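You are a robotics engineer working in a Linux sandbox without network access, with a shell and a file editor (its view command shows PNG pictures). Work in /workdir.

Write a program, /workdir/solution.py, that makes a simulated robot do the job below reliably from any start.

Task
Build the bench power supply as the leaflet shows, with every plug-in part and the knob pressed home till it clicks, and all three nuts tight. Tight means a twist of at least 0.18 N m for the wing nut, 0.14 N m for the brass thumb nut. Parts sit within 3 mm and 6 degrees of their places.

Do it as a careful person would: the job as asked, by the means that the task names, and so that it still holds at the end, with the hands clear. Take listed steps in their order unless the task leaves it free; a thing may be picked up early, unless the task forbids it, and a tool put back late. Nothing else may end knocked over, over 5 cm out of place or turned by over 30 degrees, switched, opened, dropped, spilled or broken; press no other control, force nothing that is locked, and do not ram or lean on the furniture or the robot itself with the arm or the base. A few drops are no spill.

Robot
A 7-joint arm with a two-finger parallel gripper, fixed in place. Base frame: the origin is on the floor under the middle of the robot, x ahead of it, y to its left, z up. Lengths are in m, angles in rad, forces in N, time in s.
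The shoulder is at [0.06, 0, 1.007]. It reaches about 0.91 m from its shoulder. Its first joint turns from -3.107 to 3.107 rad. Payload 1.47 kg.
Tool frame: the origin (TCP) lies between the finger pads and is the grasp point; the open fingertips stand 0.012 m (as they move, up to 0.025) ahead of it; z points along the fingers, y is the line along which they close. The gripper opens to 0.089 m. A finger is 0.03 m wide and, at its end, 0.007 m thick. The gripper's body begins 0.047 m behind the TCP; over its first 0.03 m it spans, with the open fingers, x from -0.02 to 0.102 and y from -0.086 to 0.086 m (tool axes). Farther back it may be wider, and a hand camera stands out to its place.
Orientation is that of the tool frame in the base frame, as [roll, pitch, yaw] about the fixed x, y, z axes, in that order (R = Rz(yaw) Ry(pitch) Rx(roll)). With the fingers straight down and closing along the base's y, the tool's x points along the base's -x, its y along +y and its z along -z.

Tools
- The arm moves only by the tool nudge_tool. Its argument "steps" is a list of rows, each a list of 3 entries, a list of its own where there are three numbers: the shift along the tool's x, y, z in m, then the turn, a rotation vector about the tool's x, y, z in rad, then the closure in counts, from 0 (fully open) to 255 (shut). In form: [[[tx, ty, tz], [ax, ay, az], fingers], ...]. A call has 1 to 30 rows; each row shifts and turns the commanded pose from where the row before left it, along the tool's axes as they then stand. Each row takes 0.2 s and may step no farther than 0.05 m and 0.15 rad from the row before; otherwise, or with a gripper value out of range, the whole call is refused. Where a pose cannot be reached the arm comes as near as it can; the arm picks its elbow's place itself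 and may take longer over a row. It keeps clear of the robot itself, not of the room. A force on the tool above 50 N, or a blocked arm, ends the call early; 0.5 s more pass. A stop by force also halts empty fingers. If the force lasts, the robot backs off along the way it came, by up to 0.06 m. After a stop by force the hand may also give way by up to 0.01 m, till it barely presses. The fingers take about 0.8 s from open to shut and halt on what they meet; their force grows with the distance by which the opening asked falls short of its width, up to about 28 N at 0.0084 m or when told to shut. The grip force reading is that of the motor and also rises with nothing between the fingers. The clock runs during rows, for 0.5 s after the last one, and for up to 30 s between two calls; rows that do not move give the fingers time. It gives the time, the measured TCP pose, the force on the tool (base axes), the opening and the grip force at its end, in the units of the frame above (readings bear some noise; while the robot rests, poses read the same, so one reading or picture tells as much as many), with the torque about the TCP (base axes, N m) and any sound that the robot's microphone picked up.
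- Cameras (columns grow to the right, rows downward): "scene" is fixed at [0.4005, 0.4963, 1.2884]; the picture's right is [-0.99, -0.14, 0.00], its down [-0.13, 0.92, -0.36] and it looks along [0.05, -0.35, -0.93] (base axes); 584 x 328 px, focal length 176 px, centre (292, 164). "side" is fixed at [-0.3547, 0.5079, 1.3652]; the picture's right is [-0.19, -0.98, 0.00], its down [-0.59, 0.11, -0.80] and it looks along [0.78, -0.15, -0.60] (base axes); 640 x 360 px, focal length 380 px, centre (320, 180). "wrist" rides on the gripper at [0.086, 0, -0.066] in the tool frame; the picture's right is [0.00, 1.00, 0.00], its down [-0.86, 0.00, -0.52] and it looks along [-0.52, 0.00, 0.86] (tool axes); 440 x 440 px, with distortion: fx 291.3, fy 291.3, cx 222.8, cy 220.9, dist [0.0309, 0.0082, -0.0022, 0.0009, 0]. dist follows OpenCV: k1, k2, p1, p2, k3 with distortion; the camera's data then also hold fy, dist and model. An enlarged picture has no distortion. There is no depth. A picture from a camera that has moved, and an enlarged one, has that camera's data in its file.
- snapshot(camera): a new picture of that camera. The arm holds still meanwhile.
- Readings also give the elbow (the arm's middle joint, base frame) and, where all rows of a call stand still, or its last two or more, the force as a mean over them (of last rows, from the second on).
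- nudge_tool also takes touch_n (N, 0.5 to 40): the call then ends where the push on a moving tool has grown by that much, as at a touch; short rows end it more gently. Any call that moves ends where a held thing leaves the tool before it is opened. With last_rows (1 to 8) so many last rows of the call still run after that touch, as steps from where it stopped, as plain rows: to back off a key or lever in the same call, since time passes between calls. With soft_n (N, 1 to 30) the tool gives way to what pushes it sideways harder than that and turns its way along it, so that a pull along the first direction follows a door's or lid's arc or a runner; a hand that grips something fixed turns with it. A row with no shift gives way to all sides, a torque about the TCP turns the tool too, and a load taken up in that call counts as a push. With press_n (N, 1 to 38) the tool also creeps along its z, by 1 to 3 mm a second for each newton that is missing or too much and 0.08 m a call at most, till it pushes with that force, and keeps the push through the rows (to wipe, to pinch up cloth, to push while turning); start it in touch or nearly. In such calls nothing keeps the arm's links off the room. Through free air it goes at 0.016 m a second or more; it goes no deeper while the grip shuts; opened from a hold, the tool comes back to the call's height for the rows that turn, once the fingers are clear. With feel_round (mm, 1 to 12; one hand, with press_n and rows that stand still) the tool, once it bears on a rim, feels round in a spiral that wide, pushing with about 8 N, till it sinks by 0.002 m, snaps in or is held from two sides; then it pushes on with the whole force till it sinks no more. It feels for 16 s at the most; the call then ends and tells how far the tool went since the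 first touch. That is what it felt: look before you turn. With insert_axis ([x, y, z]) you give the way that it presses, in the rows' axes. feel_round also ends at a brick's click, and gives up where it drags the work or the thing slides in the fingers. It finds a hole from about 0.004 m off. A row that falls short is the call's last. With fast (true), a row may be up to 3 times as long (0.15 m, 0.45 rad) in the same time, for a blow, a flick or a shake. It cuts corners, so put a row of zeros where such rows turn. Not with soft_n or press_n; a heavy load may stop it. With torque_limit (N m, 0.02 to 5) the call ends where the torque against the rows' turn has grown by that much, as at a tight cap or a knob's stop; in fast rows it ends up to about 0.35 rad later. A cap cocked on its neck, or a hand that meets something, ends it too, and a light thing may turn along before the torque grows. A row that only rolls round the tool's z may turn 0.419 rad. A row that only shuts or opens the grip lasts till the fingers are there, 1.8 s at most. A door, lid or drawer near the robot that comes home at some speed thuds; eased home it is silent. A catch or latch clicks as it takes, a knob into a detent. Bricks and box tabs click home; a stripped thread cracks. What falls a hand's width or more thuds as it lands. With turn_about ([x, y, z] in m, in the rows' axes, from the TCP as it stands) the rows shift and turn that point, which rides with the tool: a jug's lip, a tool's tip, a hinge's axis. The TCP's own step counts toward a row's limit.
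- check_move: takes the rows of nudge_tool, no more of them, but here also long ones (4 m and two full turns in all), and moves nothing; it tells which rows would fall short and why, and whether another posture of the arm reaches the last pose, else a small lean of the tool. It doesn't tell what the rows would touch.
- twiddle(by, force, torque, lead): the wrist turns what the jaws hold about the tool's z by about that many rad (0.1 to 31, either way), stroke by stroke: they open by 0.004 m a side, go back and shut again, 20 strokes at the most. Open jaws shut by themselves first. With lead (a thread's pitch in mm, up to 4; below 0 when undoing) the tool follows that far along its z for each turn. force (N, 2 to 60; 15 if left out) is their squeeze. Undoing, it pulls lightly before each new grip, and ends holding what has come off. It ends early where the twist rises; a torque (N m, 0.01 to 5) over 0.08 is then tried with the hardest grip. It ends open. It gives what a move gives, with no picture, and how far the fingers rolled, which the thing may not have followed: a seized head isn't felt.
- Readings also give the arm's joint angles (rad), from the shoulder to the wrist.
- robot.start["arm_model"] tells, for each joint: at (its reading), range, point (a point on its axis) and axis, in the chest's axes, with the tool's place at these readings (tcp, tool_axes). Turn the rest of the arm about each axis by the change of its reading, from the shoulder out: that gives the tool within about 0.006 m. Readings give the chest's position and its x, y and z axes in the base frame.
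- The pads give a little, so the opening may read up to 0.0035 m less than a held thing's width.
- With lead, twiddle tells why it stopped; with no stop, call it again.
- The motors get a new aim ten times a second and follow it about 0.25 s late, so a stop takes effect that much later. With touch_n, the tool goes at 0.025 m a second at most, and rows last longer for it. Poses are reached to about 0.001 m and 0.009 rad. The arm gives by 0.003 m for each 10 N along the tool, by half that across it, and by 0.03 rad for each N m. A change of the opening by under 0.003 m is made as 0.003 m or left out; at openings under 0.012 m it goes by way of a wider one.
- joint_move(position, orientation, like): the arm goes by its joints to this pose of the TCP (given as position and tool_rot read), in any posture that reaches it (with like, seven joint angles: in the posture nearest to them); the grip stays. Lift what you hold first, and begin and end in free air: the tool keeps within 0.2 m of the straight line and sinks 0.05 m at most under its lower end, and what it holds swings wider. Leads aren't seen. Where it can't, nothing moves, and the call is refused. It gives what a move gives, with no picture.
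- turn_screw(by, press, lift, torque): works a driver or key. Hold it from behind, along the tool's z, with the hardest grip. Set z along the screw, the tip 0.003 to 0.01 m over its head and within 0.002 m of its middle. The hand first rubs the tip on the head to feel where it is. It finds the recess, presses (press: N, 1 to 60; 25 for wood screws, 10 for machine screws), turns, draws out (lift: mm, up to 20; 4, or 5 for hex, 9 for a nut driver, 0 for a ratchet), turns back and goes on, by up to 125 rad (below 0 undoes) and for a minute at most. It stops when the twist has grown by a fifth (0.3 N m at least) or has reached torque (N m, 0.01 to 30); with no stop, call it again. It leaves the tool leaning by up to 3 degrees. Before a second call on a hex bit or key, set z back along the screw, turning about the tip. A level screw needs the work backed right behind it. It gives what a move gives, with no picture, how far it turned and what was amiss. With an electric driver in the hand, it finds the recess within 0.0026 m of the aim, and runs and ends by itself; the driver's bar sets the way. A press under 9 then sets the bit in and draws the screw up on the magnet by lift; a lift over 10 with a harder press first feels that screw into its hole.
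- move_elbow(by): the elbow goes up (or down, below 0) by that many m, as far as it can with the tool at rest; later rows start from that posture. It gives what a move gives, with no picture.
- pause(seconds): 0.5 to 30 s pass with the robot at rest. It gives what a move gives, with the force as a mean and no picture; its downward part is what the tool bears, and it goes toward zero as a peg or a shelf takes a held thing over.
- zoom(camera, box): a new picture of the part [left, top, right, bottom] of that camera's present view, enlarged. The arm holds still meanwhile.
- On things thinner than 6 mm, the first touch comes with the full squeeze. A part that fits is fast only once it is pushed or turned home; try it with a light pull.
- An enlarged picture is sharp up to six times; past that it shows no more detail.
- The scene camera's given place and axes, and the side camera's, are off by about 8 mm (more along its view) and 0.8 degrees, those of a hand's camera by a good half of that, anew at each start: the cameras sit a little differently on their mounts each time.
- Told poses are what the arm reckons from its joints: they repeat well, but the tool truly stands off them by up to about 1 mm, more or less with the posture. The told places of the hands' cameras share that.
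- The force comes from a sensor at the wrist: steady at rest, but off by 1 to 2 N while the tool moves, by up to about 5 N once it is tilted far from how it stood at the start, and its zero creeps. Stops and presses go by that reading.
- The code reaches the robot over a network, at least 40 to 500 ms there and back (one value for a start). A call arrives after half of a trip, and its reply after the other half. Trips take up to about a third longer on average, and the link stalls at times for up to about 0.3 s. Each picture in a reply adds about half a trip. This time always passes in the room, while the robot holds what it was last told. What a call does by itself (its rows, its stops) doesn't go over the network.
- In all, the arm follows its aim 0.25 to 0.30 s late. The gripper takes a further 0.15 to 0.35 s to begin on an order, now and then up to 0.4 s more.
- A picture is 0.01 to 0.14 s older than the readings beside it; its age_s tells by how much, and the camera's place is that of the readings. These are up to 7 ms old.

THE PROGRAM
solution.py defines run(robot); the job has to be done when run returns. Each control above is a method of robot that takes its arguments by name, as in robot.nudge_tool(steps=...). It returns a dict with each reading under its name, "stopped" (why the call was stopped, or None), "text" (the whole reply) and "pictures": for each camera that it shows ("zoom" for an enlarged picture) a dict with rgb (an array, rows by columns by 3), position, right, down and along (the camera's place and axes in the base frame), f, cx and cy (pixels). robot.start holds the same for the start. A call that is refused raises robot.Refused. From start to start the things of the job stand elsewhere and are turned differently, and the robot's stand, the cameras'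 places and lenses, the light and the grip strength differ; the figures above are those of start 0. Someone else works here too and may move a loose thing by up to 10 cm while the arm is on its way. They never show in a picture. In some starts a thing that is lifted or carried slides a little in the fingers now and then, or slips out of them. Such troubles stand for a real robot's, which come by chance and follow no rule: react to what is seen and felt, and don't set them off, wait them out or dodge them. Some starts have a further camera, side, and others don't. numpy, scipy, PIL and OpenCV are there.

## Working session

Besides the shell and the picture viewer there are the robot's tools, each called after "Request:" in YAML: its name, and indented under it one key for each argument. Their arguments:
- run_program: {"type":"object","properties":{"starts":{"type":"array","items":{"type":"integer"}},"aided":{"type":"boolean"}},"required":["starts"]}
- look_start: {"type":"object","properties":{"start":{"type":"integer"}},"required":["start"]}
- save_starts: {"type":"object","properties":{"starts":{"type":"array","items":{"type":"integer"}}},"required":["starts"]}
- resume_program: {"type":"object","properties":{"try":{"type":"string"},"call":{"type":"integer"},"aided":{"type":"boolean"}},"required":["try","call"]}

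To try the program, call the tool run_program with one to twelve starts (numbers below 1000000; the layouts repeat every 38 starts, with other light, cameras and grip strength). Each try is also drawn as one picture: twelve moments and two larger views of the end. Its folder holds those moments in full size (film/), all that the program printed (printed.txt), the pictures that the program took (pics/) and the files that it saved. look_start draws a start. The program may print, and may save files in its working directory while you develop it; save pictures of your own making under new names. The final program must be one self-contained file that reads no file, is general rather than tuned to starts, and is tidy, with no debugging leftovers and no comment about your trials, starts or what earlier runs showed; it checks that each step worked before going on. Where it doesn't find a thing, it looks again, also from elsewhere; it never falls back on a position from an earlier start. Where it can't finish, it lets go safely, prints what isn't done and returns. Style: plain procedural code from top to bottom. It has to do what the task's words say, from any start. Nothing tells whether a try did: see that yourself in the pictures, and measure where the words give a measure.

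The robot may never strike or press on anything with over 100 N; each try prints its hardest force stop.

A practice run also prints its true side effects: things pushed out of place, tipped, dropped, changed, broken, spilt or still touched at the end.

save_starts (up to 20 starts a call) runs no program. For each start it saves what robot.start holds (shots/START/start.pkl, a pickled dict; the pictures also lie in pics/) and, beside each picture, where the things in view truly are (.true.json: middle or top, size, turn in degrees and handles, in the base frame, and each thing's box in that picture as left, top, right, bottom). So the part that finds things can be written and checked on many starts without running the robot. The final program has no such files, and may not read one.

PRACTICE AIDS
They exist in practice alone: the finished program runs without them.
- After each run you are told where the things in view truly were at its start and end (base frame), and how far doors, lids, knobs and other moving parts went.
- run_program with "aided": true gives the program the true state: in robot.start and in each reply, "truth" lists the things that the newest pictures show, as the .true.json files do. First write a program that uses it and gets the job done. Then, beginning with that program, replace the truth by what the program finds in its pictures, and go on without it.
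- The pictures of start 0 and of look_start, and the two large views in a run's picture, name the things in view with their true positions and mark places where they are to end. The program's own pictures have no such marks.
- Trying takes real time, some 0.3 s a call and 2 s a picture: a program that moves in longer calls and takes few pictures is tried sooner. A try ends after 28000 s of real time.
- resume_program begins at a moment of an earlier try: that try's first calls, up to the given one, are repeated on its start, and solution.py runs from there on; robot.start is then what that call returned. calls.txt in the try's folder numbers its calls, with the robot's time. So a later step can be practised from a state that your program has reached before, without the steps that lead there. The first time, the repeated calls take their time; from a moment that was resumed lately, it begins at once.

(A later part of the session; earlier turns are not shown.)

```bash
cd /workdir; cat src/a_geom.py src/b_models.py
```

```text
import cv2
import numpy as np
from scipy.spatial.transform import Rotation

UP = np.array([0.0, 0.0, 1.0])
OPEN = 89.0


# ---------------------------------------------------------------- poses

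def unit(v):
    v = np.asarray(v, float)
    return v / np.maximum(np.linalg.norm(v, axis=-1, keepdims=True), 1e-12)


def turn(axis, degrees):
    return Rotation.from_rotvec(unit(axis) * np.radians(degrees)).as_matrix()


def frame(position=(0, 0, 0), axes=np.eye(3)):
    pose = np.eye(4)
    pose[:3, :3], pose[:3, 3] = axes, position
    return pose


def inverse(pose):
    return frame(-pose[:3, :3].T @ pose[:3, 3], pose[:3, :3].T)


def apply(pose, points):
    return np.asarray(points, float) @ pose[:3, :3].T + pose[:3, 3]


def shifted(pose, offset):
    return frame(offset) @ pose


def raised(pose, height):
    return shifted(pose, UP * height)


def twist(step):
    """The pose made by a shift (mm) and a rotation vector (rad)."""
    return frame(step[:3], Rotation.from_rotvec(step[3:]).as_matrix())


def rotation_vector(axes):
    return Rotation.from_matrix(axes[:3, :3]).as_rotvec()


def degrees_between(a, b):
    return np.degrees(np.arccos(np.clip(unit(a) @ unit(b), -1, 1)))


def swing(a, b):
    """The shortest rotation that takes direction a to direction b."""
    return turn(np.cross(a, b), degrees_between(a, b))


# ---------------------------------------------------------------- shapes

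def prism(low, high, colour, fillet=0.0):
    """A convex solid between two rings of corners."""
    low, high = np.array(low, float), np.array(high, float)
    middle = (low.mean(0) + high.mean(0)) / 2
    sides = np.cross(np.roll(low, -1, 0) - low, high - low)
    cap = np.cross(low[1] - low[0], low[2] - low[1])
    normals = unit(np.vstack([sides, cap, cap]))
    anchors = np.vstack([low, low[0], high[0]])
    normals *= np.sign(np.sum(normals * (anchors - middle), 1))[:, None]
    return dict(low=low, high=high, normals=normals, offsets=np.sum(normals * anchors, 1),
                colour=colour, fillet=fillet)


def box(x, y, z, colour, fillet=0.0, at=(0, 0)):
    """A box of x by y, from z[0] up to z[1]."""
    ring = np.array([[-x, -y], [x, -y], [x, y], [-x, y]]) / 2 + at
    return prism(np.c_[ring, [z[0]] * 4], np.c_[ring, [z[1]] * 4], colour, fillet)


def rod(diameter, z, colour, fillet=0.0, at=(0, 0), top=None, sides=28):
    """A cylinder, or a cone's stump if its top has another diameter."""
    angles = (np.arange(sides) + 0.5) * 2 * np.pi / sides
    ring = np.c_[np.cos(angles), np.sin(angles)] / 2
    return prism(np.c_[ring * diameter + at, [z[0]] * sides],
                 np.c_[ring * (top or diameter) + at, [z[1]] * sides], colour, fillet)


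def moved(solids, pose):
    return [prism(apply(pose, s['low']), apply(pose, s['high']), s['colour'], s['fillet'])
            for s in solids]


def inside(solids, points, margin=0.0):
    found = np.zeros(len(points), bool)
    for s in solids:
        found |= (points @ s['normals'].T - s['offsets']).max(1) < margin
    return found


def hidden(solids, points, eye):
    """Which points have one of the solids between them and the eye."""
    rays = unit(eye - points)
    found = np.zeros(len(points), bool)
    for s in solids:
        room = s['offsets'] - 0.05 - points @ s['normals'].T
        rate = rays @ s['normals'].T
        reach = room / np.where(np.abs(rate) < 1e-9, 1e-9, rate)
        enter = np.where(rate < 0, reach, 0.0).max(1)
        leave = np.where(rate >= 0, reach, 1e9).min(1)
        found |= np.maximum(enter, 0.0) < leave
    return found


def edge_samples(solids, spacing):
    """Rows of point, direction, the two faces' normals, fillet and length along all edges."""
    rows = []
    for s in solids:
        low, high, normals, n = s['low'], s['high'], s['normals'], len(s['low'])
        for i in range(n):
            j = (i + 1) % n
            for a, b, other in ((low[i], low[j], n), (high[i], high[j], n + 1),
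                                (low[i], high[i], (i - 1) % n)):
                length = np.linalg.norm(b - a)
                count = max(1, int(length / spacing + 0.37))
                if length > 0.3:
                    rest = np.r_[(b - a) / length, normals[i], normals[other], s['fillet'],
                                 length / count]
                    rows += [np.r_[a + (b - a) * (k + 0.5) / count, rest] for k in range(count)]
    rows = np.array(rows)
    return rows[~inside(solids, rows[:, :3], -0.1)]


def face_samples(solids, spacing):
    """Points on the outside of the solids, with their normals times their areas and colours."""
    points, areas, colours = [], [], []
    for s in solids:
        low, high, n = s['low'], s['high'], len(s['low'])
        quads = [(low[i], low[(i + 1) % n], high[(i + 1) % n], high[i], i) for i in range(n)]
        for ring, face in ((low, n), (high, n + 1)):
            quads += [(ring[i], ring[i + 1], ring[n - 2 - i], ring[n - 1 - i], face)
                      for i in range(n // 2 - 1)]
        for a, b, c, d, face in quads:
            whole = np.linalg.norm(np.cross(c - a, d - b)) / 2
            count = max(1, round(whole / spacing ** 2))
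            order = np.arange(count)[:, None]
            u, v = (order + 0.5) / count, ((order + len(points)) * 0.618034) % 1
            u, v = (u, v) if np.linalg.norm(b - a) > np.linalg.norm(d - a) else (v, u)
            area = whole / count
            points.append((a + (b - a) * u) * (1 - v) + (d + (c - d) * u) * v)
            areas += [s['normals'][face] * area] * len(u)
            colours += [s['colour']] * len(u)
    points, areas, colours = np.vstack(points), np.array(areas), np.array(colours)
    outer = ~inside(solids, points + 0.02 * unit(areas))
    return points[outer], areas[outer], colours[outer]


# ---------------------------------------------------------------- the kit and the bench
# A part's frame has its origin in the middle of the face it sits on, and its axes as mounted.

def pins(x, y, places):
    return [box(x, y, (-6, 0), 'steel', at=place) for place in places]


def hole(diameter, z, at=(0, 0), colour='hole'):
    return rod(diameter, (z - 0.05, z + 0.05), colour, at=at, sides=16)


def relay(colour):
    return [box(21, 28, (0, 5), 'black', 0.7), box(21, 28, (5, 34), colour, 0.7),
            box(12.4, 4, (34, 34.8), 'black', at=(0, 9)),
            *pins(5, 1.6, [(-5, 6.3), (5, 6.3)]), *pins(1.6, 5.6, [(0, -7)])]


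def fuse(colour):
    return [box(29, 9, (0, 19), colour, 0.7), box(29, 10.2, (19, 22), colour, 0.5),
            *pins(8, 1.6, [(-8.5, 0), (8.5, 0)])]


def wing(side):
    ring = [(5, 2.3), (8.9, 2.3), (16, 10.3), (16, 16.7), (10, 16.7), (5, 8.2)]
    return prism([(side * x, -1.5, z) for x, z in ring], [(side * x, 1.5, z) for x, z in ring],
                 'steel')


def kind(solids, colour, symmetry, grips, **more):
    """symmetry: like turns about z (0 if round). grips: closing axis, width, z from and to,
    half breadth of the face that the pads meet, and its x and y if it is off the middle."""
    return dict(dict(solids=solids, colour=colour, symmetry=symmetry, grips=grips, holders=[],
                     spins=symmetry == 0, reversible=False, squeeze=OPEN), **more)


RELAY_GRIPS = [('y', 28, 0, 34, 10.5), ('x', 21, 0, 34, 14), ('z', 40.4, 14.2, 14.2, 2)]
FUSE_GRIPS = [('y', 10.2, 0, 22, 14.5), ('x', 29, 0, 22, 4.5), ('z', 28, 8, 8, 1)]
KINDS = {
    'rubber pad': kind([rod(54, (0, 2.6), 'rubber', 0.4, sides=32), hole(7, 2.6), hole(7, 0)],
                       'rubber', 0, [('x', 54, 0, 2.6, 0)], reversible=True, squeeze=4.0),
    'transformer': kind([rod(50.2, (0, 4), 'copper', top=58.2, sides=32),
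                         rod(58.2, (4, 24), 'copper', sides=32),
                         rod(58.2, (24, 28), 'copper', top=50.2, sides=32),
                         rod(28, (-0.05, 28.05), 'core')],
                        'copper', 0, [('x', 58.2, 4, 24, 0), ('z', 28, 14, 14, 25)],
                        reversible=True),
    'clamp disc': kind([rod(48, (0, 2), 'black', sides=32), rod(47.4, (2, 6), 'steel', 0.3, sides=32),
                        hole(7, 6), hole(7, 0)], 'steel', 0, [('x', 48, 0, 6, 0)]),
    'wing nut': kind([rod(13.6, (0, 8.5), 'steel', 0.5), hole(6.5, 0), hole(6.5, 8.5),
                      wing(-1), wing(1)],
                     'steel', 2, [('x', 32, 10.3, 16.7, 4.5), ('y', 13.6, 0, 8.5, 0), ('z', 16.7, 8.3, 8.3, 2)],
                     spins=True),
    'capacitor': kind([rod(25, (0, 2), 'blue', 1.0), rod(25.3, (2, 6), 'steel'),
                       rod(25, (6, 31), 'blue'), rod(25.3, (31, 35), 'yellow'),
                       rod(25, (35, 42), 'blue', 1.2), rod(19.8, (42, 42.1), 'steel')],
                      'blue', 0, [('x', 25.3, 2, 41, 0), ('z', 42, 21, 21, 9)]),
    'rectifier': kind([box(28, 28, (0, 11), 'black', 0.8), box(28, 28, (11, 14), 'steel'),
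                       *[box(1.6, 28, (14, 30), 'steel', at=(x, 0))
                         for x in np.linspace(-13.2, 13.2, 6)],
                       *pins(6, 1.6, [(-8, -8), (8, -8), (-8, 8), (8, 8)])],
                      'steel', 2, [('x', 28, 0, 30, 14), ('y', 28, 0, 30, 14), ('z', 36, 12, 12, 7)]),
    'terminal block': kind([box(13, 31, (0, 23), 'green', 0.7),
                            *pins(2, 2, [(0, -10), (0, 0), (0, 10)]),
                            *[rod(5.6, (23, 23.3), 'steel', at=(0, y), sides=12) for y in (-10, 0, 10)]],
                           'green', 2, [('x', 13, 0, 23, 15.5), ('y', 31, 0, 23, 6.5), ('z', 29.3, 8.6, 8.6, 1)],
                           holders=[(345, 30)]),
    'regulator card': kind([box(10, 60, (0, 10), 'black', 0.3),
                            box(2, 58, (10, 52), 'card', at=(-3.2, 0)),
                            box(9, 26, (14, 48), 'black', 0.3, at=(2.3, 14.2)),
                            *[box(7.3, 9, (37, 47), 'blue', 0.7, at=(1.45, y)) for y in (-8.2, -20.4)],
                            *pins(1.6, 17, [(0, 14)]), *pins(1.6, 27, [(0, -13)])],
                           'card', 1, [('x', 11, 14, 48, 16, 1.3, 8), ('y', 60, 0, 10, 5)],
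                           holders=[(344, 130)]),
    'orange relay': kind(relay('orange'), 'orange', 1, RELAY_GRIPS),
    'white relay': kind(relay('white'), 'white', 1, RELAY_GRIPS),
    'purple relay': kind(relay('purple'), 'purple', 1, RELAY_GRIPS),
    'red fuse': kind(fuse('red'), 'red', 2, FUSE_GRIPS, holders=[(-200, 90), (-200, 145)]),
    'yellow fuse': kind(fuse('yellow'), 'yellow', 2, FUSE_GRIPS, holders=[(-200, 90), (-200, 145)]),
    'spacer': kind([rod(14, (0, 35), 'white'), hole(5.8, 0), hole(5.8, 35)], 'white', 0,
                   [('x', 14, 0, 35, 0), ('z', 35, 17.5, 17.5, 5)], reversible=True),
    'meter panel': kind([box(180, 40, (0, 6), 'black'), box(52, 28, (6, 13), 'white', 0.5, at=(-22, 0)),
                         box(44, 20, (13, 13.05), 'red', at=(-22, 0)),
                         rod(11.6, (6, 8), 'steel', at=(34, 0), sides=12),
                         rod(6, (8, 17.3), 'steel', 0.7, at=(34, 0), sides=16),
                         hole(6.3, 6, (-75, 0)), hole(6.3, 6, (75, 0))],
                        'red', 1, [('y', 40, 0, 6, 20)], mark=(-22, 0, 13)),
    'knob': kind([rod(22.1, (0, 10.5), 'red'), rod(22.1, (10.5, 14.5), 'red'),
                  rod(22.1, (14.5, 17), 'red', top=19), hole(6.5, 0)],
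                 'red', 0, [('x', 22.1, 0, 15, 0), ('z', 17, 8.5, 8.5, 8)]),
    'thumb nut': kind([rod(12.7, (0, 3), 'brass'), rod(20, (3, 13), 'brass', 0.5),
                       hole(5.6, 0), hole(5.6, 13)],
                      'brass', 0, [('x', 20, 3, 13, 0), ('z', 13, 6.5, 6.5, 5)]),
}

# The leaflet's steps in their order: the part, its seat, how it is fixed, and how far above its
# seat it meets its stud or socket.
LEAFLET = [
    ('rubber pad', (-97, 209, 12), 'slide', 45), ('transformer', (-97, 209, 14.6), 'slide', 42.4),
    ('clamp disc', (-97, 209, 42.6), 'slide', 14.4), ('wing nut', (-97, 209, 48.6), 'screw', 8.4),
    ('capacitor', (20, 216, 12), 'plug', 12.2), ('capacitor', (64, 216, 12), 'plug', 12.2),
    ('rectifier', (-30, 216, 20), 'plug', 8),
    ('terminal block', (116, 132, 20), 'plug', 8), ('regulator card', (116, 206, 20), 'plug', 8),
    ('orange relay', (-12, 158, 20), 'plug', 8), ('white relay', (26, 158, 20), 'plug', 8),
    ('purple relay', (64, 158, 20), 'plug', 8),
    ('yellow fuse', (-62, 144, 20), 'plug', 8), ('red fuse', (-108, 144, 20), 'plug', 8),
    ('spacer', (-75, 100, 12), 'slide', 47), ('spacer', (75, 100, 12), 'slide', 47),
    ('meter panel', (0, 100, 47), 'slide', 12),
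    ('thumb nut', (-75, 100, 53), 'screw', 6), ('thumb nut', (75, 100, 53), 'screw', 6),
    ('knob', (34, 100, 55), 'plug', 9.3),
]

BOARD_MIDDLE = np.array([0.0, 162.3, 12.0])
SOCKETS = [
    *[box(26.8, 33.8, (12, 28), 'black', at=(x, 158)) for x in (-12, 26, 64)],
    *[box(34.8, 14.8, (12, 28), 'black', at=(x, 144)) for x in (-108, -62)],
    box(33.8, 33.8, (12, 28), 'ivory', at=(-30, 216)),
    box(15.8, 65.8, (12, 28), 'ivory', at=(116, 206)),
    box(18.8, 36.8, (12, 28), 'card', at=(116, 132)),
    *[rod(31.2, (12, 24.2), 'mirror', at=(x, 216)) for x in (20, 64)],
    *[hole(28.7, 24.2, (x, 216), 'mirror') for x in (20, 64)],
    *[rod(4.9, (12, 59), 'mirror', 1.0, at=(x, 100), sides=12) for x in (-75, 75)],
    rod(5.9, (12, 57), 'mirror', 1.0, at=(-97, 209), sides=12),
]
BOARD = [box(268, 170, (0, 10), 'steel', at=BOARD_MIDDLE[:2]),
         box(262, 164, (10, 12), 'board', at=BOARD_MIDDLE[:2])]
HOLDERS = [
    *[box(27, 34, (0, 8), 'black', at=(x, 215)) for x in (200, 260, 320)],
    *[box(35, 15, (0, 8), 'black', at=(-200, y)) for y in (90, 145)],
    box(19, 37, (0, 8), 'black', at=(345, 30)), box(34, 34, (0, 8), 'black', at=(-265, 210)),
    box(16, 66, (0, 8), 'black', at=(344, 130)),
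]
RESTS = [
    *[box(20, 8, (0, 6), 'wood', at=(x, y)) for x in (-124, 124) for y in (73, 251.5)],
    *[box(8, 20, (0, 6), 'wood', at=(x, y)) for x in (-139, 139) for y in (86, 238.5)],
    *[rod(5.5, (0, 10), 'wood', at=(x, 69), sides=8) for x in (187, 241)],
    *[rod(30, (0, 10), 'wood', at=(-340, y)) for y in (30, 210)],
    *[rod(5.5, (10, 18), 'wood', at=(-340, y), sides=8) for y in (30, 210)],
    *[box(12, 40, (0, 10), 'wood', at=(x, 0)) for x in (-50, 50)],
]
DESK_TOP = -11.0
GROUND = [box(1310, 600, (-30, DESK_TOP - 0.1), 'wood', at=(211, 218)),
          box(872, 590, (-20, DESK_TOP), 'mat', at=(-2, 217)),
          box(792, 305, (DESK_TOP, -0.1), 'wood', at=(0, 108.5)),
          box(786, 299, (-1, 0), 'plate', at=(0, 108.5))]
FURNITURE = [
    prism([(-214, 277, -11), (214, 277, -11), (214, 430, -11), (-214, 430, -11)],
          [(-214, 423, 255), (214, 423, 255), (214, 430, 255), (-214, 430, 255)], 'any'),
    box(296, 230, (-11, 80), 'any', at=(378, 392)), box(210, 220, (-11, 82), 'any', at=(-333, 400)),
    box(190, 215, (-11, 28), 'any', at=(600, 100)), box(300, 300, (-11, 36), 'any', at=(572, -237)),
    box(240, 260, (-11, 150), 'any', at=(600, -240)), box(1400, 40, (-11, 900), 'any', at=(100, 530)),
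]


def make_shape(solids, spacing, samples=450):
    """Solids with samples of their edges and of their coloured faces."""
    corners = np.vstack([np.vstack([s['low'], s['high']]) for s in solids])
    middle = (corners.min(0) + corners.max(0)) / 2
    area = np.linalg.norm(face_samples(solids, 5)[1], axis=1).sum()
    points, areas, colours = face_samples(solids, np.sqrt(area / samples))
    shown = np.isin(colours, MATERIALS) & ~inside(solids, points + 4.2 * unit(areas))
    edges = edge_samples(solids, spacing)
    hull = np.vstack([edges[::len(edges) // 90 + 1, :3], corners[::len(corners) // 70 + 1]])
    return dict(solids=solids, edges=edges, corners=corners, middle=middle,
                radius=np.linalg.norm(corners - middle, axis=1).max(),
                hull=hull, body=hull[hull[:, 2] > -0.1],
                faces=(points[shown].astype('f4'), areas[shown].astype('f4'),
                       np.array([MATERIALS.index(c) for c in colours[shown]])))


def make_parts():
    """One record for each part of the leaflet; its pose is None until it has been found."""
    shapes = {name: {**info, **make_shape(info['solids'], 2.5 if name == 'meter panel' else 1.2)}
              for name, info in KINDS.items()}
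    return [dict(name=name, shape=shapes[name], seat=frame(seat), fixing=fixing, entry=entry,
                 pose=None, placed=False, done=False) for name, seat, fixing, entry in LEAFLET]


def middle_of(part):
    return apply(part['pose'], part['shape']['middle'])


def solids_of(parts):
    return [s for p in parts if p['pose'] is not None for s in moved(p['shape']['solids'], p['pose'])]


def others(job, part=None):
    return [p for p in job['parts'] if p is not part and p is not job['held']]


def fixtures(job):
    return HOLDERS + RESTS + moved(BOARD + SOCKETS, job['board'])


# ---------------------------------------------------------------- the hand

LENS = frame((86, 0, -66), np.array([[0, 1, 0], [-0.8563, 0, -0.5165], [-0.5165, 0, 0.8563]]).T)


def tip_depth(gap):
    """How far the fingertips stand ahead of the TCP."""
    return 25.0 - 0.0108 * (gap / 2 - 9.8) ** 2


def finger_solids(gap):
    tip, solids = tip_depth(gap), []
    for side in (-1, 1):
        solids += [box(32, 8, (tip - 40, tip + 0.5), 'any', at=(0, side * (gap / 2 + 3.5))),
                   box(19, 8, (tip - 45, tip - 7), 'any', at=(0, side * (gap / 2 + 10.5))),
                   box(30, 45, (-80, tip - 39), 'any', at=(0, side * (gap / 2 + 24)))]
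    return solids


def lattice(xs, ys, zs):
    return np.stack(np.meshgrid(xs, ys, zs), -1).reshape(-1, 3).astype(float)


def finger_points(width, gap):
    """Points round the fingers as they close from this gap on a thing of this width."""
    tip = max(tip_depth(width), tip_depth(gap))
    pad = np.linspace(width / 2 + 0.7, gap / 2 + 7, 5)
    back = gap / 2 + np.array([10.5, 13.5])
    one = np.vstack([
        lattice(np.linspace(-13.5, 13.5, 10), pad, [tip]),
        lattice([-15.5, 15.5], pad, tip - np.array([2, 5, 8, 12, 16, 21, 27, 33, 39])),
        lattice([-7, -2, 2, 7], back, [tip - 8]),
        lattice([-8.5, 8.5], back, tip - np.array([11, 17, 24, 32])),
        *[lattice([-14, 0, 14], [gap / 2 + y], [tip - z])
          for y, z in ((10, 40), (17, 42), (23, 49), (30, 53), (37, 55), (44, 58))]])
    return np.vstack([one, one * [1, -1, 1]])


BODY_POINTS = np.vstack([
    lattice(np.linspace(-23, 23, 5), np.linspace(-48, 48, 9), [-47]),
    *[lattice([-x, x], np.linspace(-48, 48, 9), [z]) for x, z in ((27, -62), (30, -80), (36, -115))],
    lattice([-54, -42], [-18, -6, 6, 18], [-79, -100, -121]),
    *[lattice([x], [-12, 0, 12], [z])
      for x, z in ((74, -76), (84, -67), (94, -61), (101, -72), (108, -83), (60, -92), (48, -102))],
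    *[lattice([50 * np.cos(a)], [50 * np.sin(a)], [-150, -190]) for a in np.arange(12) * np.pi / 6]])


# ---------------------------------------------------------------- room to move

MAP_CORNER = np.array([-620.0, -300.0])
MAP_SIZE = (860, 1340)
MARGINS = (0.7, 1.5, 3.0, 5.0)


def draw_heights(heights, solids):
    for s in solids:
        corners = np.vstack([s['low'], s['high']])[:, :2] - MAP_CORNER
        x0, y0 = np.maximum(np.floor(corners.min(0)).astype(int), 0)
        x1, y1 = np.minimum(np.ceil(corners.max(0)).astype(int) + 1, MAP_SIZE[::-1])
        if x1 <= x0 or y1 <= y0:
            continue
        x, y = np.meshgrid(np.arange(x0, x1) + MAP_CORNER[0], np.arange(y0, y1) + MAP_CORNER[1])
        top, bottom = np.full(x.shape, 1e4), np.full(x.shape, -1e4)
        for (nx, ny, nz), offset in zip(s['normals'], s['offsets']):
            level = (offset + 0.3 * np.hypot(nx, ny) - nx * x - ny * y) / (nz if abs(nz) > 1e-6 else 1e-6)
            top, bottom = (np.minimum(top, level), bottom) if nz >= -1e-6 else (top, np.maximum(bottom, level))
        patch = heights[y0:y1, x0:x1]
        patch[:] = np.where(top >= bottom, np.maximum(patch, top), patch)
    return heights


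def widen(heights, margin):
    reach = int(np.ceil(margin))
    x, y = np.meshgrid(*[np.arange(-reach, reach + 1)] * 2)
    return cv2.dilate(heights, (np.hypot(x, y) <= margin + 0.35).astype('u1'))


def height_maps(job, part=None):
    """The height of all things but this part and the held one, widened by each of the margins."""
    heights = draw_heights(job['ground'].copy(), fixtures(job) + solids_of(others(job, part)))
    return {margin: widen(heights, margin) for margin in (*MARGINS, 9.0)}


def cell(x, y):
    left, front = (MAP_CORNER - 0.5).tolist()
    return (np.clip(y - front, 0, MAP_SIZE[0] - 1).astype('i4') * MAP_SIZE[1]
            + np.clip(x - left, 0, MAP_SIZE[1] - 1).astype('i4'))


def height_at(heights, points):
    return heights.take(cell(points[..., 0], points[..., 1]))


def headroom(heights, poses, points):
    """How far the points could sink, at each of the poses, before they touch."""
    x, y, z = (np.asarray(poses, 'f4')[..., i, :] @ np.vstack([points.T, np.ones(len(points))]).astype('f4')
               for i in range(3))
    return (z - heights.take(cell(x, y))).min(-1)
```

```bash
cd /workdir; cat src/c_edges.py src/d_find.py
```

```text
# ---------------------------------------------------------------- fitting a shape to edges

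def project(view, points):
    """Pixels and depths of points of the bench frame."""
    local = (points - view['camera'][:3, 3]) @ view['camera'][:3, :3]
    depth = np.maximum(local[..., 2], 1.0)
    return local[..., :2] * (view['f'] / depth)[..., None] + view['centre'], depth


def within(view, pixels, border=0):
    height, width = view['rgb'].shape[:2]
    return ((pixels >= border) & (pixels <= np.array([width, height]) - 1 - border)).all(-1)


def outline(shape, pose, view, screens=()):
    """The shape's edge points that the view sees: indices, places in the shape's frame."""
    rows = shape['edges']
    eye = apply(inverse(pose), view['camera'][:3, 3])
    rays = unit(eye - rows[:, :3])
    first, second, fillet = rows[:, 6:9], rows[:, 9:12], rows[:, 12:13]
    facing_a, facing_b = np.sum(rays * first, 1), np.sum(rays * second, 1)
    bend = np.sum(first * second, 1)
    rim = facing_a * facing_b < 0
    crease = (np.minimum(facing_a, facing_b) > 0.12) & (bend < 0.85)
    end_on = np.abs(np.sum(rays * rows[:, 3:6], 1)) > 0.97
    outward = unit(np.cross(rows[:, 3:6], rays))
    outward *= np.sign(np.sum(outward * (first + second), 1))[:, None]
    outward[~rim] = unit(first + second)[~rim]
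    points = rows[:, :3] + fillet * (outward - (first + second) / (1 + bend)[:, None])
    seen = np.where((rim | crease) & ~end_on)[0]
    seen = seen[within(view, project(view, apply(pose, points[seen]))[0], 4)]
    seen = seen[~hidden(shape['solids'], rows[seen, :3], eye)]
    seen = seen[~hidden(screens, apply(pose, rows[seen, :3]), view['camera'][:3, 3])]
    return seen, points[seen]


def match_edges(shape, pose, view, reach, screens=()):
    """For each edge point, the nearest clear edge of the picture within reach (mm)."""
    seen, points = outline(shape, pose, view, screens)
    if len(seen) == 0:
        return None
    pixels, depth = project(view, apply(pose, points))
    ahead = project(view, apply(pose, points + shape['edges'][seen, 3:6]))[0] - pixels
    scale = view['f'] / np.median(depth)
    along = unit(ahead)
    across = along[:, ::-1] * [-1, 1]
    span = max(2.5, reach * scale)
    pitch = max(0.7, span / 14)
    steps = np.arange(-int(span / pitch) - 2, int(span / pitch) + 3) * pitch
    line = pixels[:, None] + across[:, None] * steps[None, :, None]
    picture = view['smooth'] if pitch > 1.5 else view['tone']
    profile = sum(cv2.remap(picture, (line + along[:, None] * side).astype('f4'), None,
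                            cv2.INTER_LINEAR, borderMode=cv2.BORDER_REPLICATE)
                  for side in np.array([-1, 0, 1]) * max(1.2, 0.3 * scale)) / 3
    slope = np.linalg.norm(profile[:, 2:] - profile[:, :-2], axis=2) / (2 * pitch)
    left, middle, right = slope[:, :-2], slope[:, 1:-1], slope[:, 2:]
    strength = middle / (middle + 6.0) * ((middle >= left) & (middle > right) & (middle > 1.5))
    best = np.argmax(strength * np.exp(-0.5 * (steps[2:-2] / (0.75 * span)) ** 2), 1)
    left, middle, right, strength = (a[np.arange(len(best)), best]
                                     for a in (left, middle, right, strength))
    fraction = 0.5 * (left - right) / np.minimum(left - 2 * middle + right, -1e-6)
    offset = steps[2:-2][best] + np.clip(fraction, -0.5, 0.5) * pitch
    return dict(view=view, seen=seen, points=points, across=across, scale=scale,
                found=pixels + across * offset[:, None], strength=strength,
                length=shape['edges'][seen, 13] * np.linalg.norm(ahead, axis=1) / scale)


def misfit(match, pose):
    """How far (mm) the edges found lie beside the edges of the shape at this pose."""
    pixels = project(match['view'], apply(pose, match['points']))[0]
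    return np.sum((pixels - match['found']) * match['across'], 1) / match['scale']


def solve(errors, weights, size, reach, prior):
    """Robust Gauss-Newton; prior(x) gives extra errors that are not down-weighted."""
    x = np.zeros(size)
    probes = np.eye(size) * 1e-5
    error, extra = errors(x), prior(x)
    slopes = np.array([errors(p) - error for p in probes]).T / 1e-5
    extra_slopes = np.array([prior(p) - extra for p in probes]).T / 1e-5
    for width in (1.0, 0.6, 0.4, 0.3, 0.25):
        w = weights / (1 + ((error + slopes @ x) / (width * reach)) ** 2) ** 2
        x = -np.linalg.solve(slopes.T @ (slopes * w[:, None]) + extra_slopes.T @ extra_slopes,
                             slopes.T @ (w * error) + extra_slopes.T @ extra)
    return x


def fit_edges(shape, pose, views, reaches=(2.5, 1.5, 1.0, 0.6, 0.5), screens=(), belief=None):
    """Refines a pose; belief(pose) gives errors for what else is known about it."""
    damping = np.array([1, 1, 1, 10, 10, 10]) * 0.25
    for reach in reaches:
        matches = [match_edges(shape, pose, v, reach, [*screens, *v['screens']]) for v in views]
        matches = [m for m in matches if m]
        if not matches:
            break
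        step = solve(
            lambda x: np.concatenate([misfit(m, pose @ twist(x)) for m in matches]),
            np.concatenate([m['strength'] * m['length'] for m in matches]), 6, reach,
            lambda x: np.r_[x * damping, belief(pose @ twist(x)) if belief else []])
        pose = pose @ twist(step)
    return pose


def edge_support(shape, pose, views, screens=()):
    """The length (mm) of the shape's edges that the views confirm, and the length in view."""
    confirmed = total = 0.0
    for view in views:
        m = match_edges(shape, pose, view, 0.6, [*screens, *view['screens']])
        if m:
            near = np.exp(-0.5 * (misfit(m, pose) / max(0.3, 0.8 / m['scale'])) ** 2)
            confirmed += np.sum(m['length'] * near * np.minimum(1, m['strength'] / 0.4))
            total += m['length'].sum()
    return confirmed, total


# ---------------------------------------------------------------- finding a shape by its colours

# How each material looks, from shade to gleam, in a picture where the plate is PLATE.
PLATE = np.array([125.0, 145.0, 165.0])
LOOKS = {
    'plate': [(42, 48, 53), (125, 145, 165), (160, 184, 205)],
    'mat': [(42, 58, 46), (108, 152, 128), (135, 190, 158)],
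    'wood': [(75, 56, 36), (200, 159, 109), (250, 208, 150)],
    'board': [(80, 48, 20), (197, 120, 46), (222, 133, 30), (150, 88, 22), (175, 112, 64), (235, 160, 98)],
    'black': [(48, 36, 26), (12, 11, 9), (50, 50, 50), (106, 103, 103)],
    'hole': [(10, 9, 7), (40, 36, 22), (100, 96, 88)],
    'core': [(110, 42, 5), (60, 18, 3), (18, 15, 13), (88, 84, 87)],
    'white': [(66, 67, 62), (130, 125, 110), (162, 158, 147), (255, 250, 244), (310, 310, 305)],
    'ivory': [(100, 70, 40), (147, 125, 90), (230, 225, 207), (290, 288, 275), (130, 125, 105)],
    'steel': [(45, 45, 42), (120, 112, 92), (190, 180, 160), (330, 330, 330), (200, 205, 210),
              (95, 110, 120), (50, 60, 62)],
    'red': [(65, 28, 29), (142, 38, 34), (255, 72, 60), (190, 78, 78), (255, 110, 105), (295, 190, 190)],
    'rubber': [(65, 28, 22), (188, 90, 76), (235, 130, 115)],
    'copper': [(45, 24, 12), (95, 39, 9), (193, 87, 27), (260, 165, 95)],
    'orange': [(85, 46, 30), (180, 104, 68), (150, 80, 32), (280, 165, 72), (300, 190, 95), (275, 220, 172)],
    'yellow': [(88, 74, 32), (230, 202, 110), (268, 243, 97), (305, 270, 155), (245, 236, 170)],
    'brass': [(48, 33, 8), (62, 62, 28), (90, 80, 38), (215, 162, 48), (250, 195, 66), (290, 260, 115),
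              (330, 330, 270)],
    'green': [(32, 54, 35), (60, 97, 63), (110, 198, 108), (120, 202, 128), (160, 240, 170)],
    'card': [(30, 48, 26), (55, 106, 69), (95, 155, 108), (120, 165, 138)],
    'blue': [(27, 41, 58), (43, 68, 105), (66, 108, 184), (90, 132, 208), (138, 175, 238)],
    'purple': [(36, 29, 47), (75, 57, 96), (156, 104, 200), (172, 106, 220), (175, 128, 215), (215, 170, 250)],
}
MATERIALS = list(LOOKS)
BACKGROUNDS = ('wood', 'mat', 'plate', 'board')


def likelihoods(gain):
    """For 32 levels of red, green and blue, the log-likelihood of each material."""
    levels = lattice(*[np.arange(32) * 8 + 3.5] * 3)[:, [1, 0, 2]].astype('f4')
    table = []
    for looks in LOOKS.values():
        chain = np.vstack([np.linspace(a, b, int(np.abs(np.subtract(a, b)).max() / 9) + 2)
                           for a, b in zip(looks, looks[1:])])
        chain = np.minimum(chain * gain, 252).astype('f4')
        squares = np.sum(levels ** 2, 1)[:, None] - 2 * levels @ chain.T + np.sum(chain ** 2, 1)
        table.append(-0.5 * (squares / (5.5 + 0.03 * chain.max(1)) ** 2).min(1))
    return np.maximum(np.array(table).T, -8)


def silhouette(view, solid):
    """The corners, in pixels, of as much of a solid as lies before the camera, or None."""
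    corners = np.vstack([solid['low'], solid['high']])
    depth = (corners - view['camera'][:3, 3]) @ view['camera'][:3, 2] - 15
    front, back = depth > 0, depth <= 0
    if front.any():
        share = (depth[front, None] / (depth[front, None] - depth[back]))[..., None]
        cuts = corners[front, None] * (1 - share) + corners[back] * share
        pixels = project(view, np.vstack([corners[front], cuts.reshape(-1, 3)]))[0]
        if (pixels.max(0) > 0).all() and (pixels.min(0) < view['rgb'].shape[1::-1]).all():
            return cv2.convexHull(np.round(pixels).astype('i4'))
    return None


def paint(view, picture, solids, value):
    for corners in (silhouette(view, solid) for solid in solids):
        if corners is not None:
            cv2.fillConvexPoly(picture, corners, value)
    return picture


def explain(view, explained, mask, colour):
    """Notes that this colour is to be expected in and round the mask."""
    at = np.flatnonzero(cv2.dilate(mask, np.ones((5, 5))))
    fits = view['table'][view['levels'].flat[at], MATERIALS.index(colour)] if colour in LOOKS else -1
    explained.flat[at] = np.maximum(explained.flat[at], fits)


def read_colours(job, view):
    """Sets the view's colour table, for the exposure that the bench's own surfaces show."""
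    ground = np.full(view['rgb'].shape[:2], 255, 'u1')
    for solid in GROUND + moved(BOARD, job['board']):
        paint(view, ground, [solid], MATERIALS.index(solid['colour']))
    sight = np.zeros_like(ground)
    sight[1:-1, 1:-1] = 1
    paint(view, sight, view['screens'], 0)
    ratios = [np.ones(1)]
    for name in BACKGROUNDS:
        shown = view['tone'][::3, ::3][(ground + 1)[::3, ::3] * sight[::3, ::3] == MATERIALS.index(name) + 1]
        ratio = shown / LOOKS[name][1] / job['cast']
        ratios.append(ratio[ratio.max(1) < 1.3 * ratio.min(1), 1])
    gain = job['cast'] * np.median(np.concatenate(ratios))
    view.update(table=likelihoods(gain), levels=(view['tone'].astype('i4') // 8) @ [1024, 32, 1],
                sight=sight, gain=gain, ground=ground)
    view['bare'] = np.where(ground == 255, -1, np.maximum(view['table'].max(1) - 2.5, -4)[view['levels']])
    for name in BACKGROUNDS:
        explain(view, view['bare'], (ground == MATERIALS.index(name)).astype('u1'), name)


def expect(job, view, solids):
    """Sets, for each pixel, how well the bench and these solids explain it."""
    if 'table' not in view:
        read_colours(job, view)
    view['explained'] = view['bare'].copy()
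    for colour in {s['colour'] for s in solids}:
        mask = paint(view, np.zeros_like(view['sight']), [s for s in solids if s['colour'] == colour], 1)
        explain(view, view['explained'], mask, colour)


def evidence(view, points, materials):
    """How much each point's pixel speaks for its material, and whether it is in sight."""
    pixels = project(view, points)[0] + 0.5
    height, width = view['levels'].shape
    at = (np.clip(pixels[..., 1], 0, height - 1).astype('i4') * width
          + np.clip(pixels[..., 0], 0, width - 1).astype('i4'))
    fits = view['table'].take(view['levels'].take(at) * len(MATERIALS) + materials)
    return np.maximum(fits - view['explained'].take(at), -2.5), view['sight'].take(at)


def colour_scores(shape, poses, views):
    """The evidence over the shape's silhouette at each pose, and the silhouette's area (mm2)."""
    points, areas, materials = shape['faces']
    turned = np.swapaxes(poses[:, :3, :3], 1, 2).astype('f4')
    points, areas = points @ turned + poses[:, None, :3, 3].astype('f4'), areas @ turned
    score = area = count = 0.0
    for view in views:
        rays = view['camera'][:3, 3].astype('f4') - points
        facing = np.einsum('ijk,ijk->ij', areas, rays) * view['range'] ** 2
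        facing /= np.linalg.norm(rays.mean(1, keepdims=True), axis=2) ** 3
        value, in_sight = evidence(view, points, materials)
        weight = np.maximum(facing, 0) * in_sight
        score, area, count = score + weight * value, area + weight, count + in_sight
    count = np.maximum(count, 1)
    return np.sum(score / count, 1), np.sum(area / count, 1)


def jiggle(poses, centre, shifts, turns):
    """Copies of each pose, shifted at random and turned at random about the shape's centre."""
    random = np.random.default_rng(int(abs(poses.sum()) * 1e3))
    poses = np.repeat(poses[:, None], 24, 1)
    sizes = random.uniform(0.2, 1, (*poses.shape[:2], 1)) * (np.arange(24) > 0)[:, None]
    spin = Rotation.from_rotvec((random.normal(size=(*poses.shape[:2], 3)) * sizes
                                 * np.radians(turns)).reshape(-1, 3)).as_matrix()
    pivots = poses[..., :3, :3] @ centre + poses[..., :3, 3]
    poses[..., :3, :3] = spin.reshape(*poses.shape[:2], 3, 3) @ poses[..., :3, :3]
    poses[..., :3, 3] = (pivots + random.normal(size=pivots.shape) * sizes * shifts
                         - poses[..., :3, :3] @ centre)
    return poses


def climb(poses, centre, score, shifts, turns, rounds=12):
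    """Random hill climbing from each of the poses."""
    for size in np.geomspace(1, 0.2, rounds):
        tries = jiggle(poses, centre, np.multiply(shifts, size), np.multiply(turns, size))
        scores = score(tries.reshape(-1, 4, 4)).reshape(len(poses), -1)
        poses = tries[np.arange(len(poses)), scores.argmax(1)]
    return poses, scores.max(1)


def resting_turns(shape):
    """One rotation for each side that the shape can rest on, the upright one first."""
    ups = [(0, 0, 1), (0, 0, -1), (0, 1, 0), (1, 0, 0), (0, -1, 0), (-1, 0, 0)]
    ups = ups[:{0: 3, 1: 6, 2: 4}[shape['symmetry']]]
    turns = [np.eye(3), turn((1, 0, 0), 180), *[swing(up, UP) for up in ups[2:]]]
    return turns[:1] + turns[2:] if shape['reversible'] else turns


def likely_places(shape, views, floor, low, high):
    """Up to four places within the bounds where the shape's main colour is seen."""
    xs, ys = np.arange(low[0], high[0], 2.0), np.arange(low[1], high[1], 2.0)
    grid = lattice(xs, ys, [0])
    grid[:, 2] = height_at(floor[0], grid) + min(shape['radius'] / 2, 14)
    total, count = 0.0, 0.5
    for view in views:
        value, in_sight = evidence(view, grid, MATERIALS.index(shape['colour']))
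        total, count = total + np.maximum(value, -0.3) * in_sight, count + in_sight
    heat = cv2.GaussianBlur((total / count).reshape(len(ys), len(xs)), (0, 0), min(shape['radius'] / 5, 6))
    peaks = np.flatnonzero((heat == cv2.dilate(heat, np.ones((13, 13)))) & (heat > max(0.1, 0.3 * heat.max())))
    return grid[peaks[np.argsort(-heat.flat[peaks])[:4]]]


def seeing(views, point):
    return [v for v in views if within(v, project(v, point)[0], -30)]


def resting_scores(shape, poses, views, floor):
    """The colour evidence, less a penalty for sinking into the floor or floating over it."""
    gap = np.maximum(-headroom(floor[0], poses, shape['body']), headroom(floor[1], poses, shape['hull']))
    return colour_scores(shape, poses, views)[0] - np.maximum(gap - 1, 0) * shape['radius'] * 2


def flat_poses(shape, place, views, floor):
    """The likely poses of a shape that lies flat near a place, as score, side and pose."""
    def score(poses):
        return resting_scores(shape, poses, views, floor)

    starts, sides, mark = [], [], np.array(shape.get('mark', shape['middle']))
    for side, rest in enumerate(resting_turns(shape)):
        yaws = range(0, 360, 20) if shape['symmetry'] or abs(rest[2, 2]) < 0.5 else [0]
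        poses = np.array([frame(place + (x, y, 0), turn(UP, yaw) @ rest) @ frame(-mark)
                          for yaw in yaws for x in (-6, 0, 6) for y in (-6, 0, 6)])
        poses[:, 2, 3] -= headroom(floor[0], poses, shape['body'])
        scores = score(poses).reshape(len(yaws), 9)
        best = scores.max(1)
        peaks = np.flatnonzero((best >= np.roll(best, 1)) & (best >= np.roll(best, -1)))
        for i in sorted(peaks, key=lambda i: -best[i])[:4]:
            starts.append(poses[9 * i + scores[i].argmax()])
            sides.append(side)
    poses, scores = climb(np.array(starts), mark, score, 3.0, (0, 0, 10), 7)
    return list(zip(scores, sides, poses))


def lying_flat(pose):
    """A belief that the side that is up in this pose stays up."""
    return lambda other: (other[2, :3] - pose[2, :3]) * 1000


def merit(shape, pose, views, screens, flat=True):
    """Colour and edge evidence for a pose, as shares of what could be had, and in all."""
    score, area = np.ravel(colour_scores(shape, pose[None], views))
    confirmed, length = edge_support(shape, pose, views, screens)
    colour, edges = score / (area + 1) / 2.5, confirmed / (length + 1)
    return dict(pose=pose, area=area, colour=colour, edges=edges, flat=flat,
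                total=area ** 0.6 * (colour + 0.3) * (edges if flat else edges - 0.045))


def refine(shape, start, views, floor, screens, flat):
    """The pose that a rough one leads to, lying flat or leaning."""
    def score(poses):
        return resting_scores(shape, poses, views, floor)

    pose = climb(start[None], shape['middle'], score, 2.0, (0, 0, 4) if flat else 5, 7)[0][0]
    pose = fit_edges(shape, pose, views, (1.8, 1.2, 0.9, 0.7) if flat else (3, 2.2, 1.6, 1.2, 0.9, 0.7),
                     screens, lying_flat(start) if flat else None)
    return merit(shape, pose, views, screens, flat)


def leanings(shape, pose):
    """The pose, tipped by a good bit in each of four ways."""
    middle = apply(pose, shape['middle'])
    along = unit(pose[:3, 2] * [1, 1, 0] if abs(pose[2, 2]) < 0.7 else pose[:3, 0] * [1, 1, 0])
    return [frame(middle, turn(axis, angle)) @ frame(-middle) @ pose
            for axis in (along, np.cross(UP, along)) for angle in (-24, 24)]


def floor_of(job):
    """The height of the fixed things, narrowed and widened a little."""
    heights = draw_heights(job['ground'].copy(), fixtures(job))
    return -widen(-heights, 1.5), widen(heights, 1.5)


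def near(solids, point, distance):
    return [s for s in solids if np.max(s['normals'] @ point - s['offsets']) < distance]


def find_part(job, part, views, low, high):
    """The best pose of a part within the bounds, as merit() gives it, or None."""
    shape, known = part['shape'], fixtures(job) + solids_of(others(job, part))
    for view in views:
        expect(job, view, known + FURNITURE)
    found = []
    for number, place in enumerate(likely_places(shape, views, job['floor'], low, high)):
        found += [(score, (number, side), pose)
                  for score, side, pose in flat_poses(shape, place, seeing(views, place), job['floor'])]
    found.sort(key=lambda f: -f[0])
    chosen, tried = [], []
    for score, side, pose in found:
        if score > max(0, 0.5 * found[0][0]) and tried.count(side) < 2 and len(tried) < 9:
            chosen.append(pose)
            tried += [side] * (1 if shape['symmetry'] else 2)

    def rate(pose, flat):
        middle = apply(pose, shape['middle'])
        return refine(shape, pose, seeing(views, middle), job['floor'], near(known, middle, 45), flat)

    if part['pose'] is not None and seeing(views, middle_of(part)):
        chosen.append(part['pose'])
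    rated = sorted((rate(pose, True) for pose in chosen), key=lambda r: -r['total'])
    for first in rated[:4]:
        if first['total'] > 0.7 * rated[0]['total']:
            tipped = leanings(shape, first['pose']) if rated[0]['edges'] < 0.68 else []
            rated += [rate(pose, False) for pose in (first['pose'], *tipped)]
    return max(rated, key=lambda r: r['total'], default=None)
```

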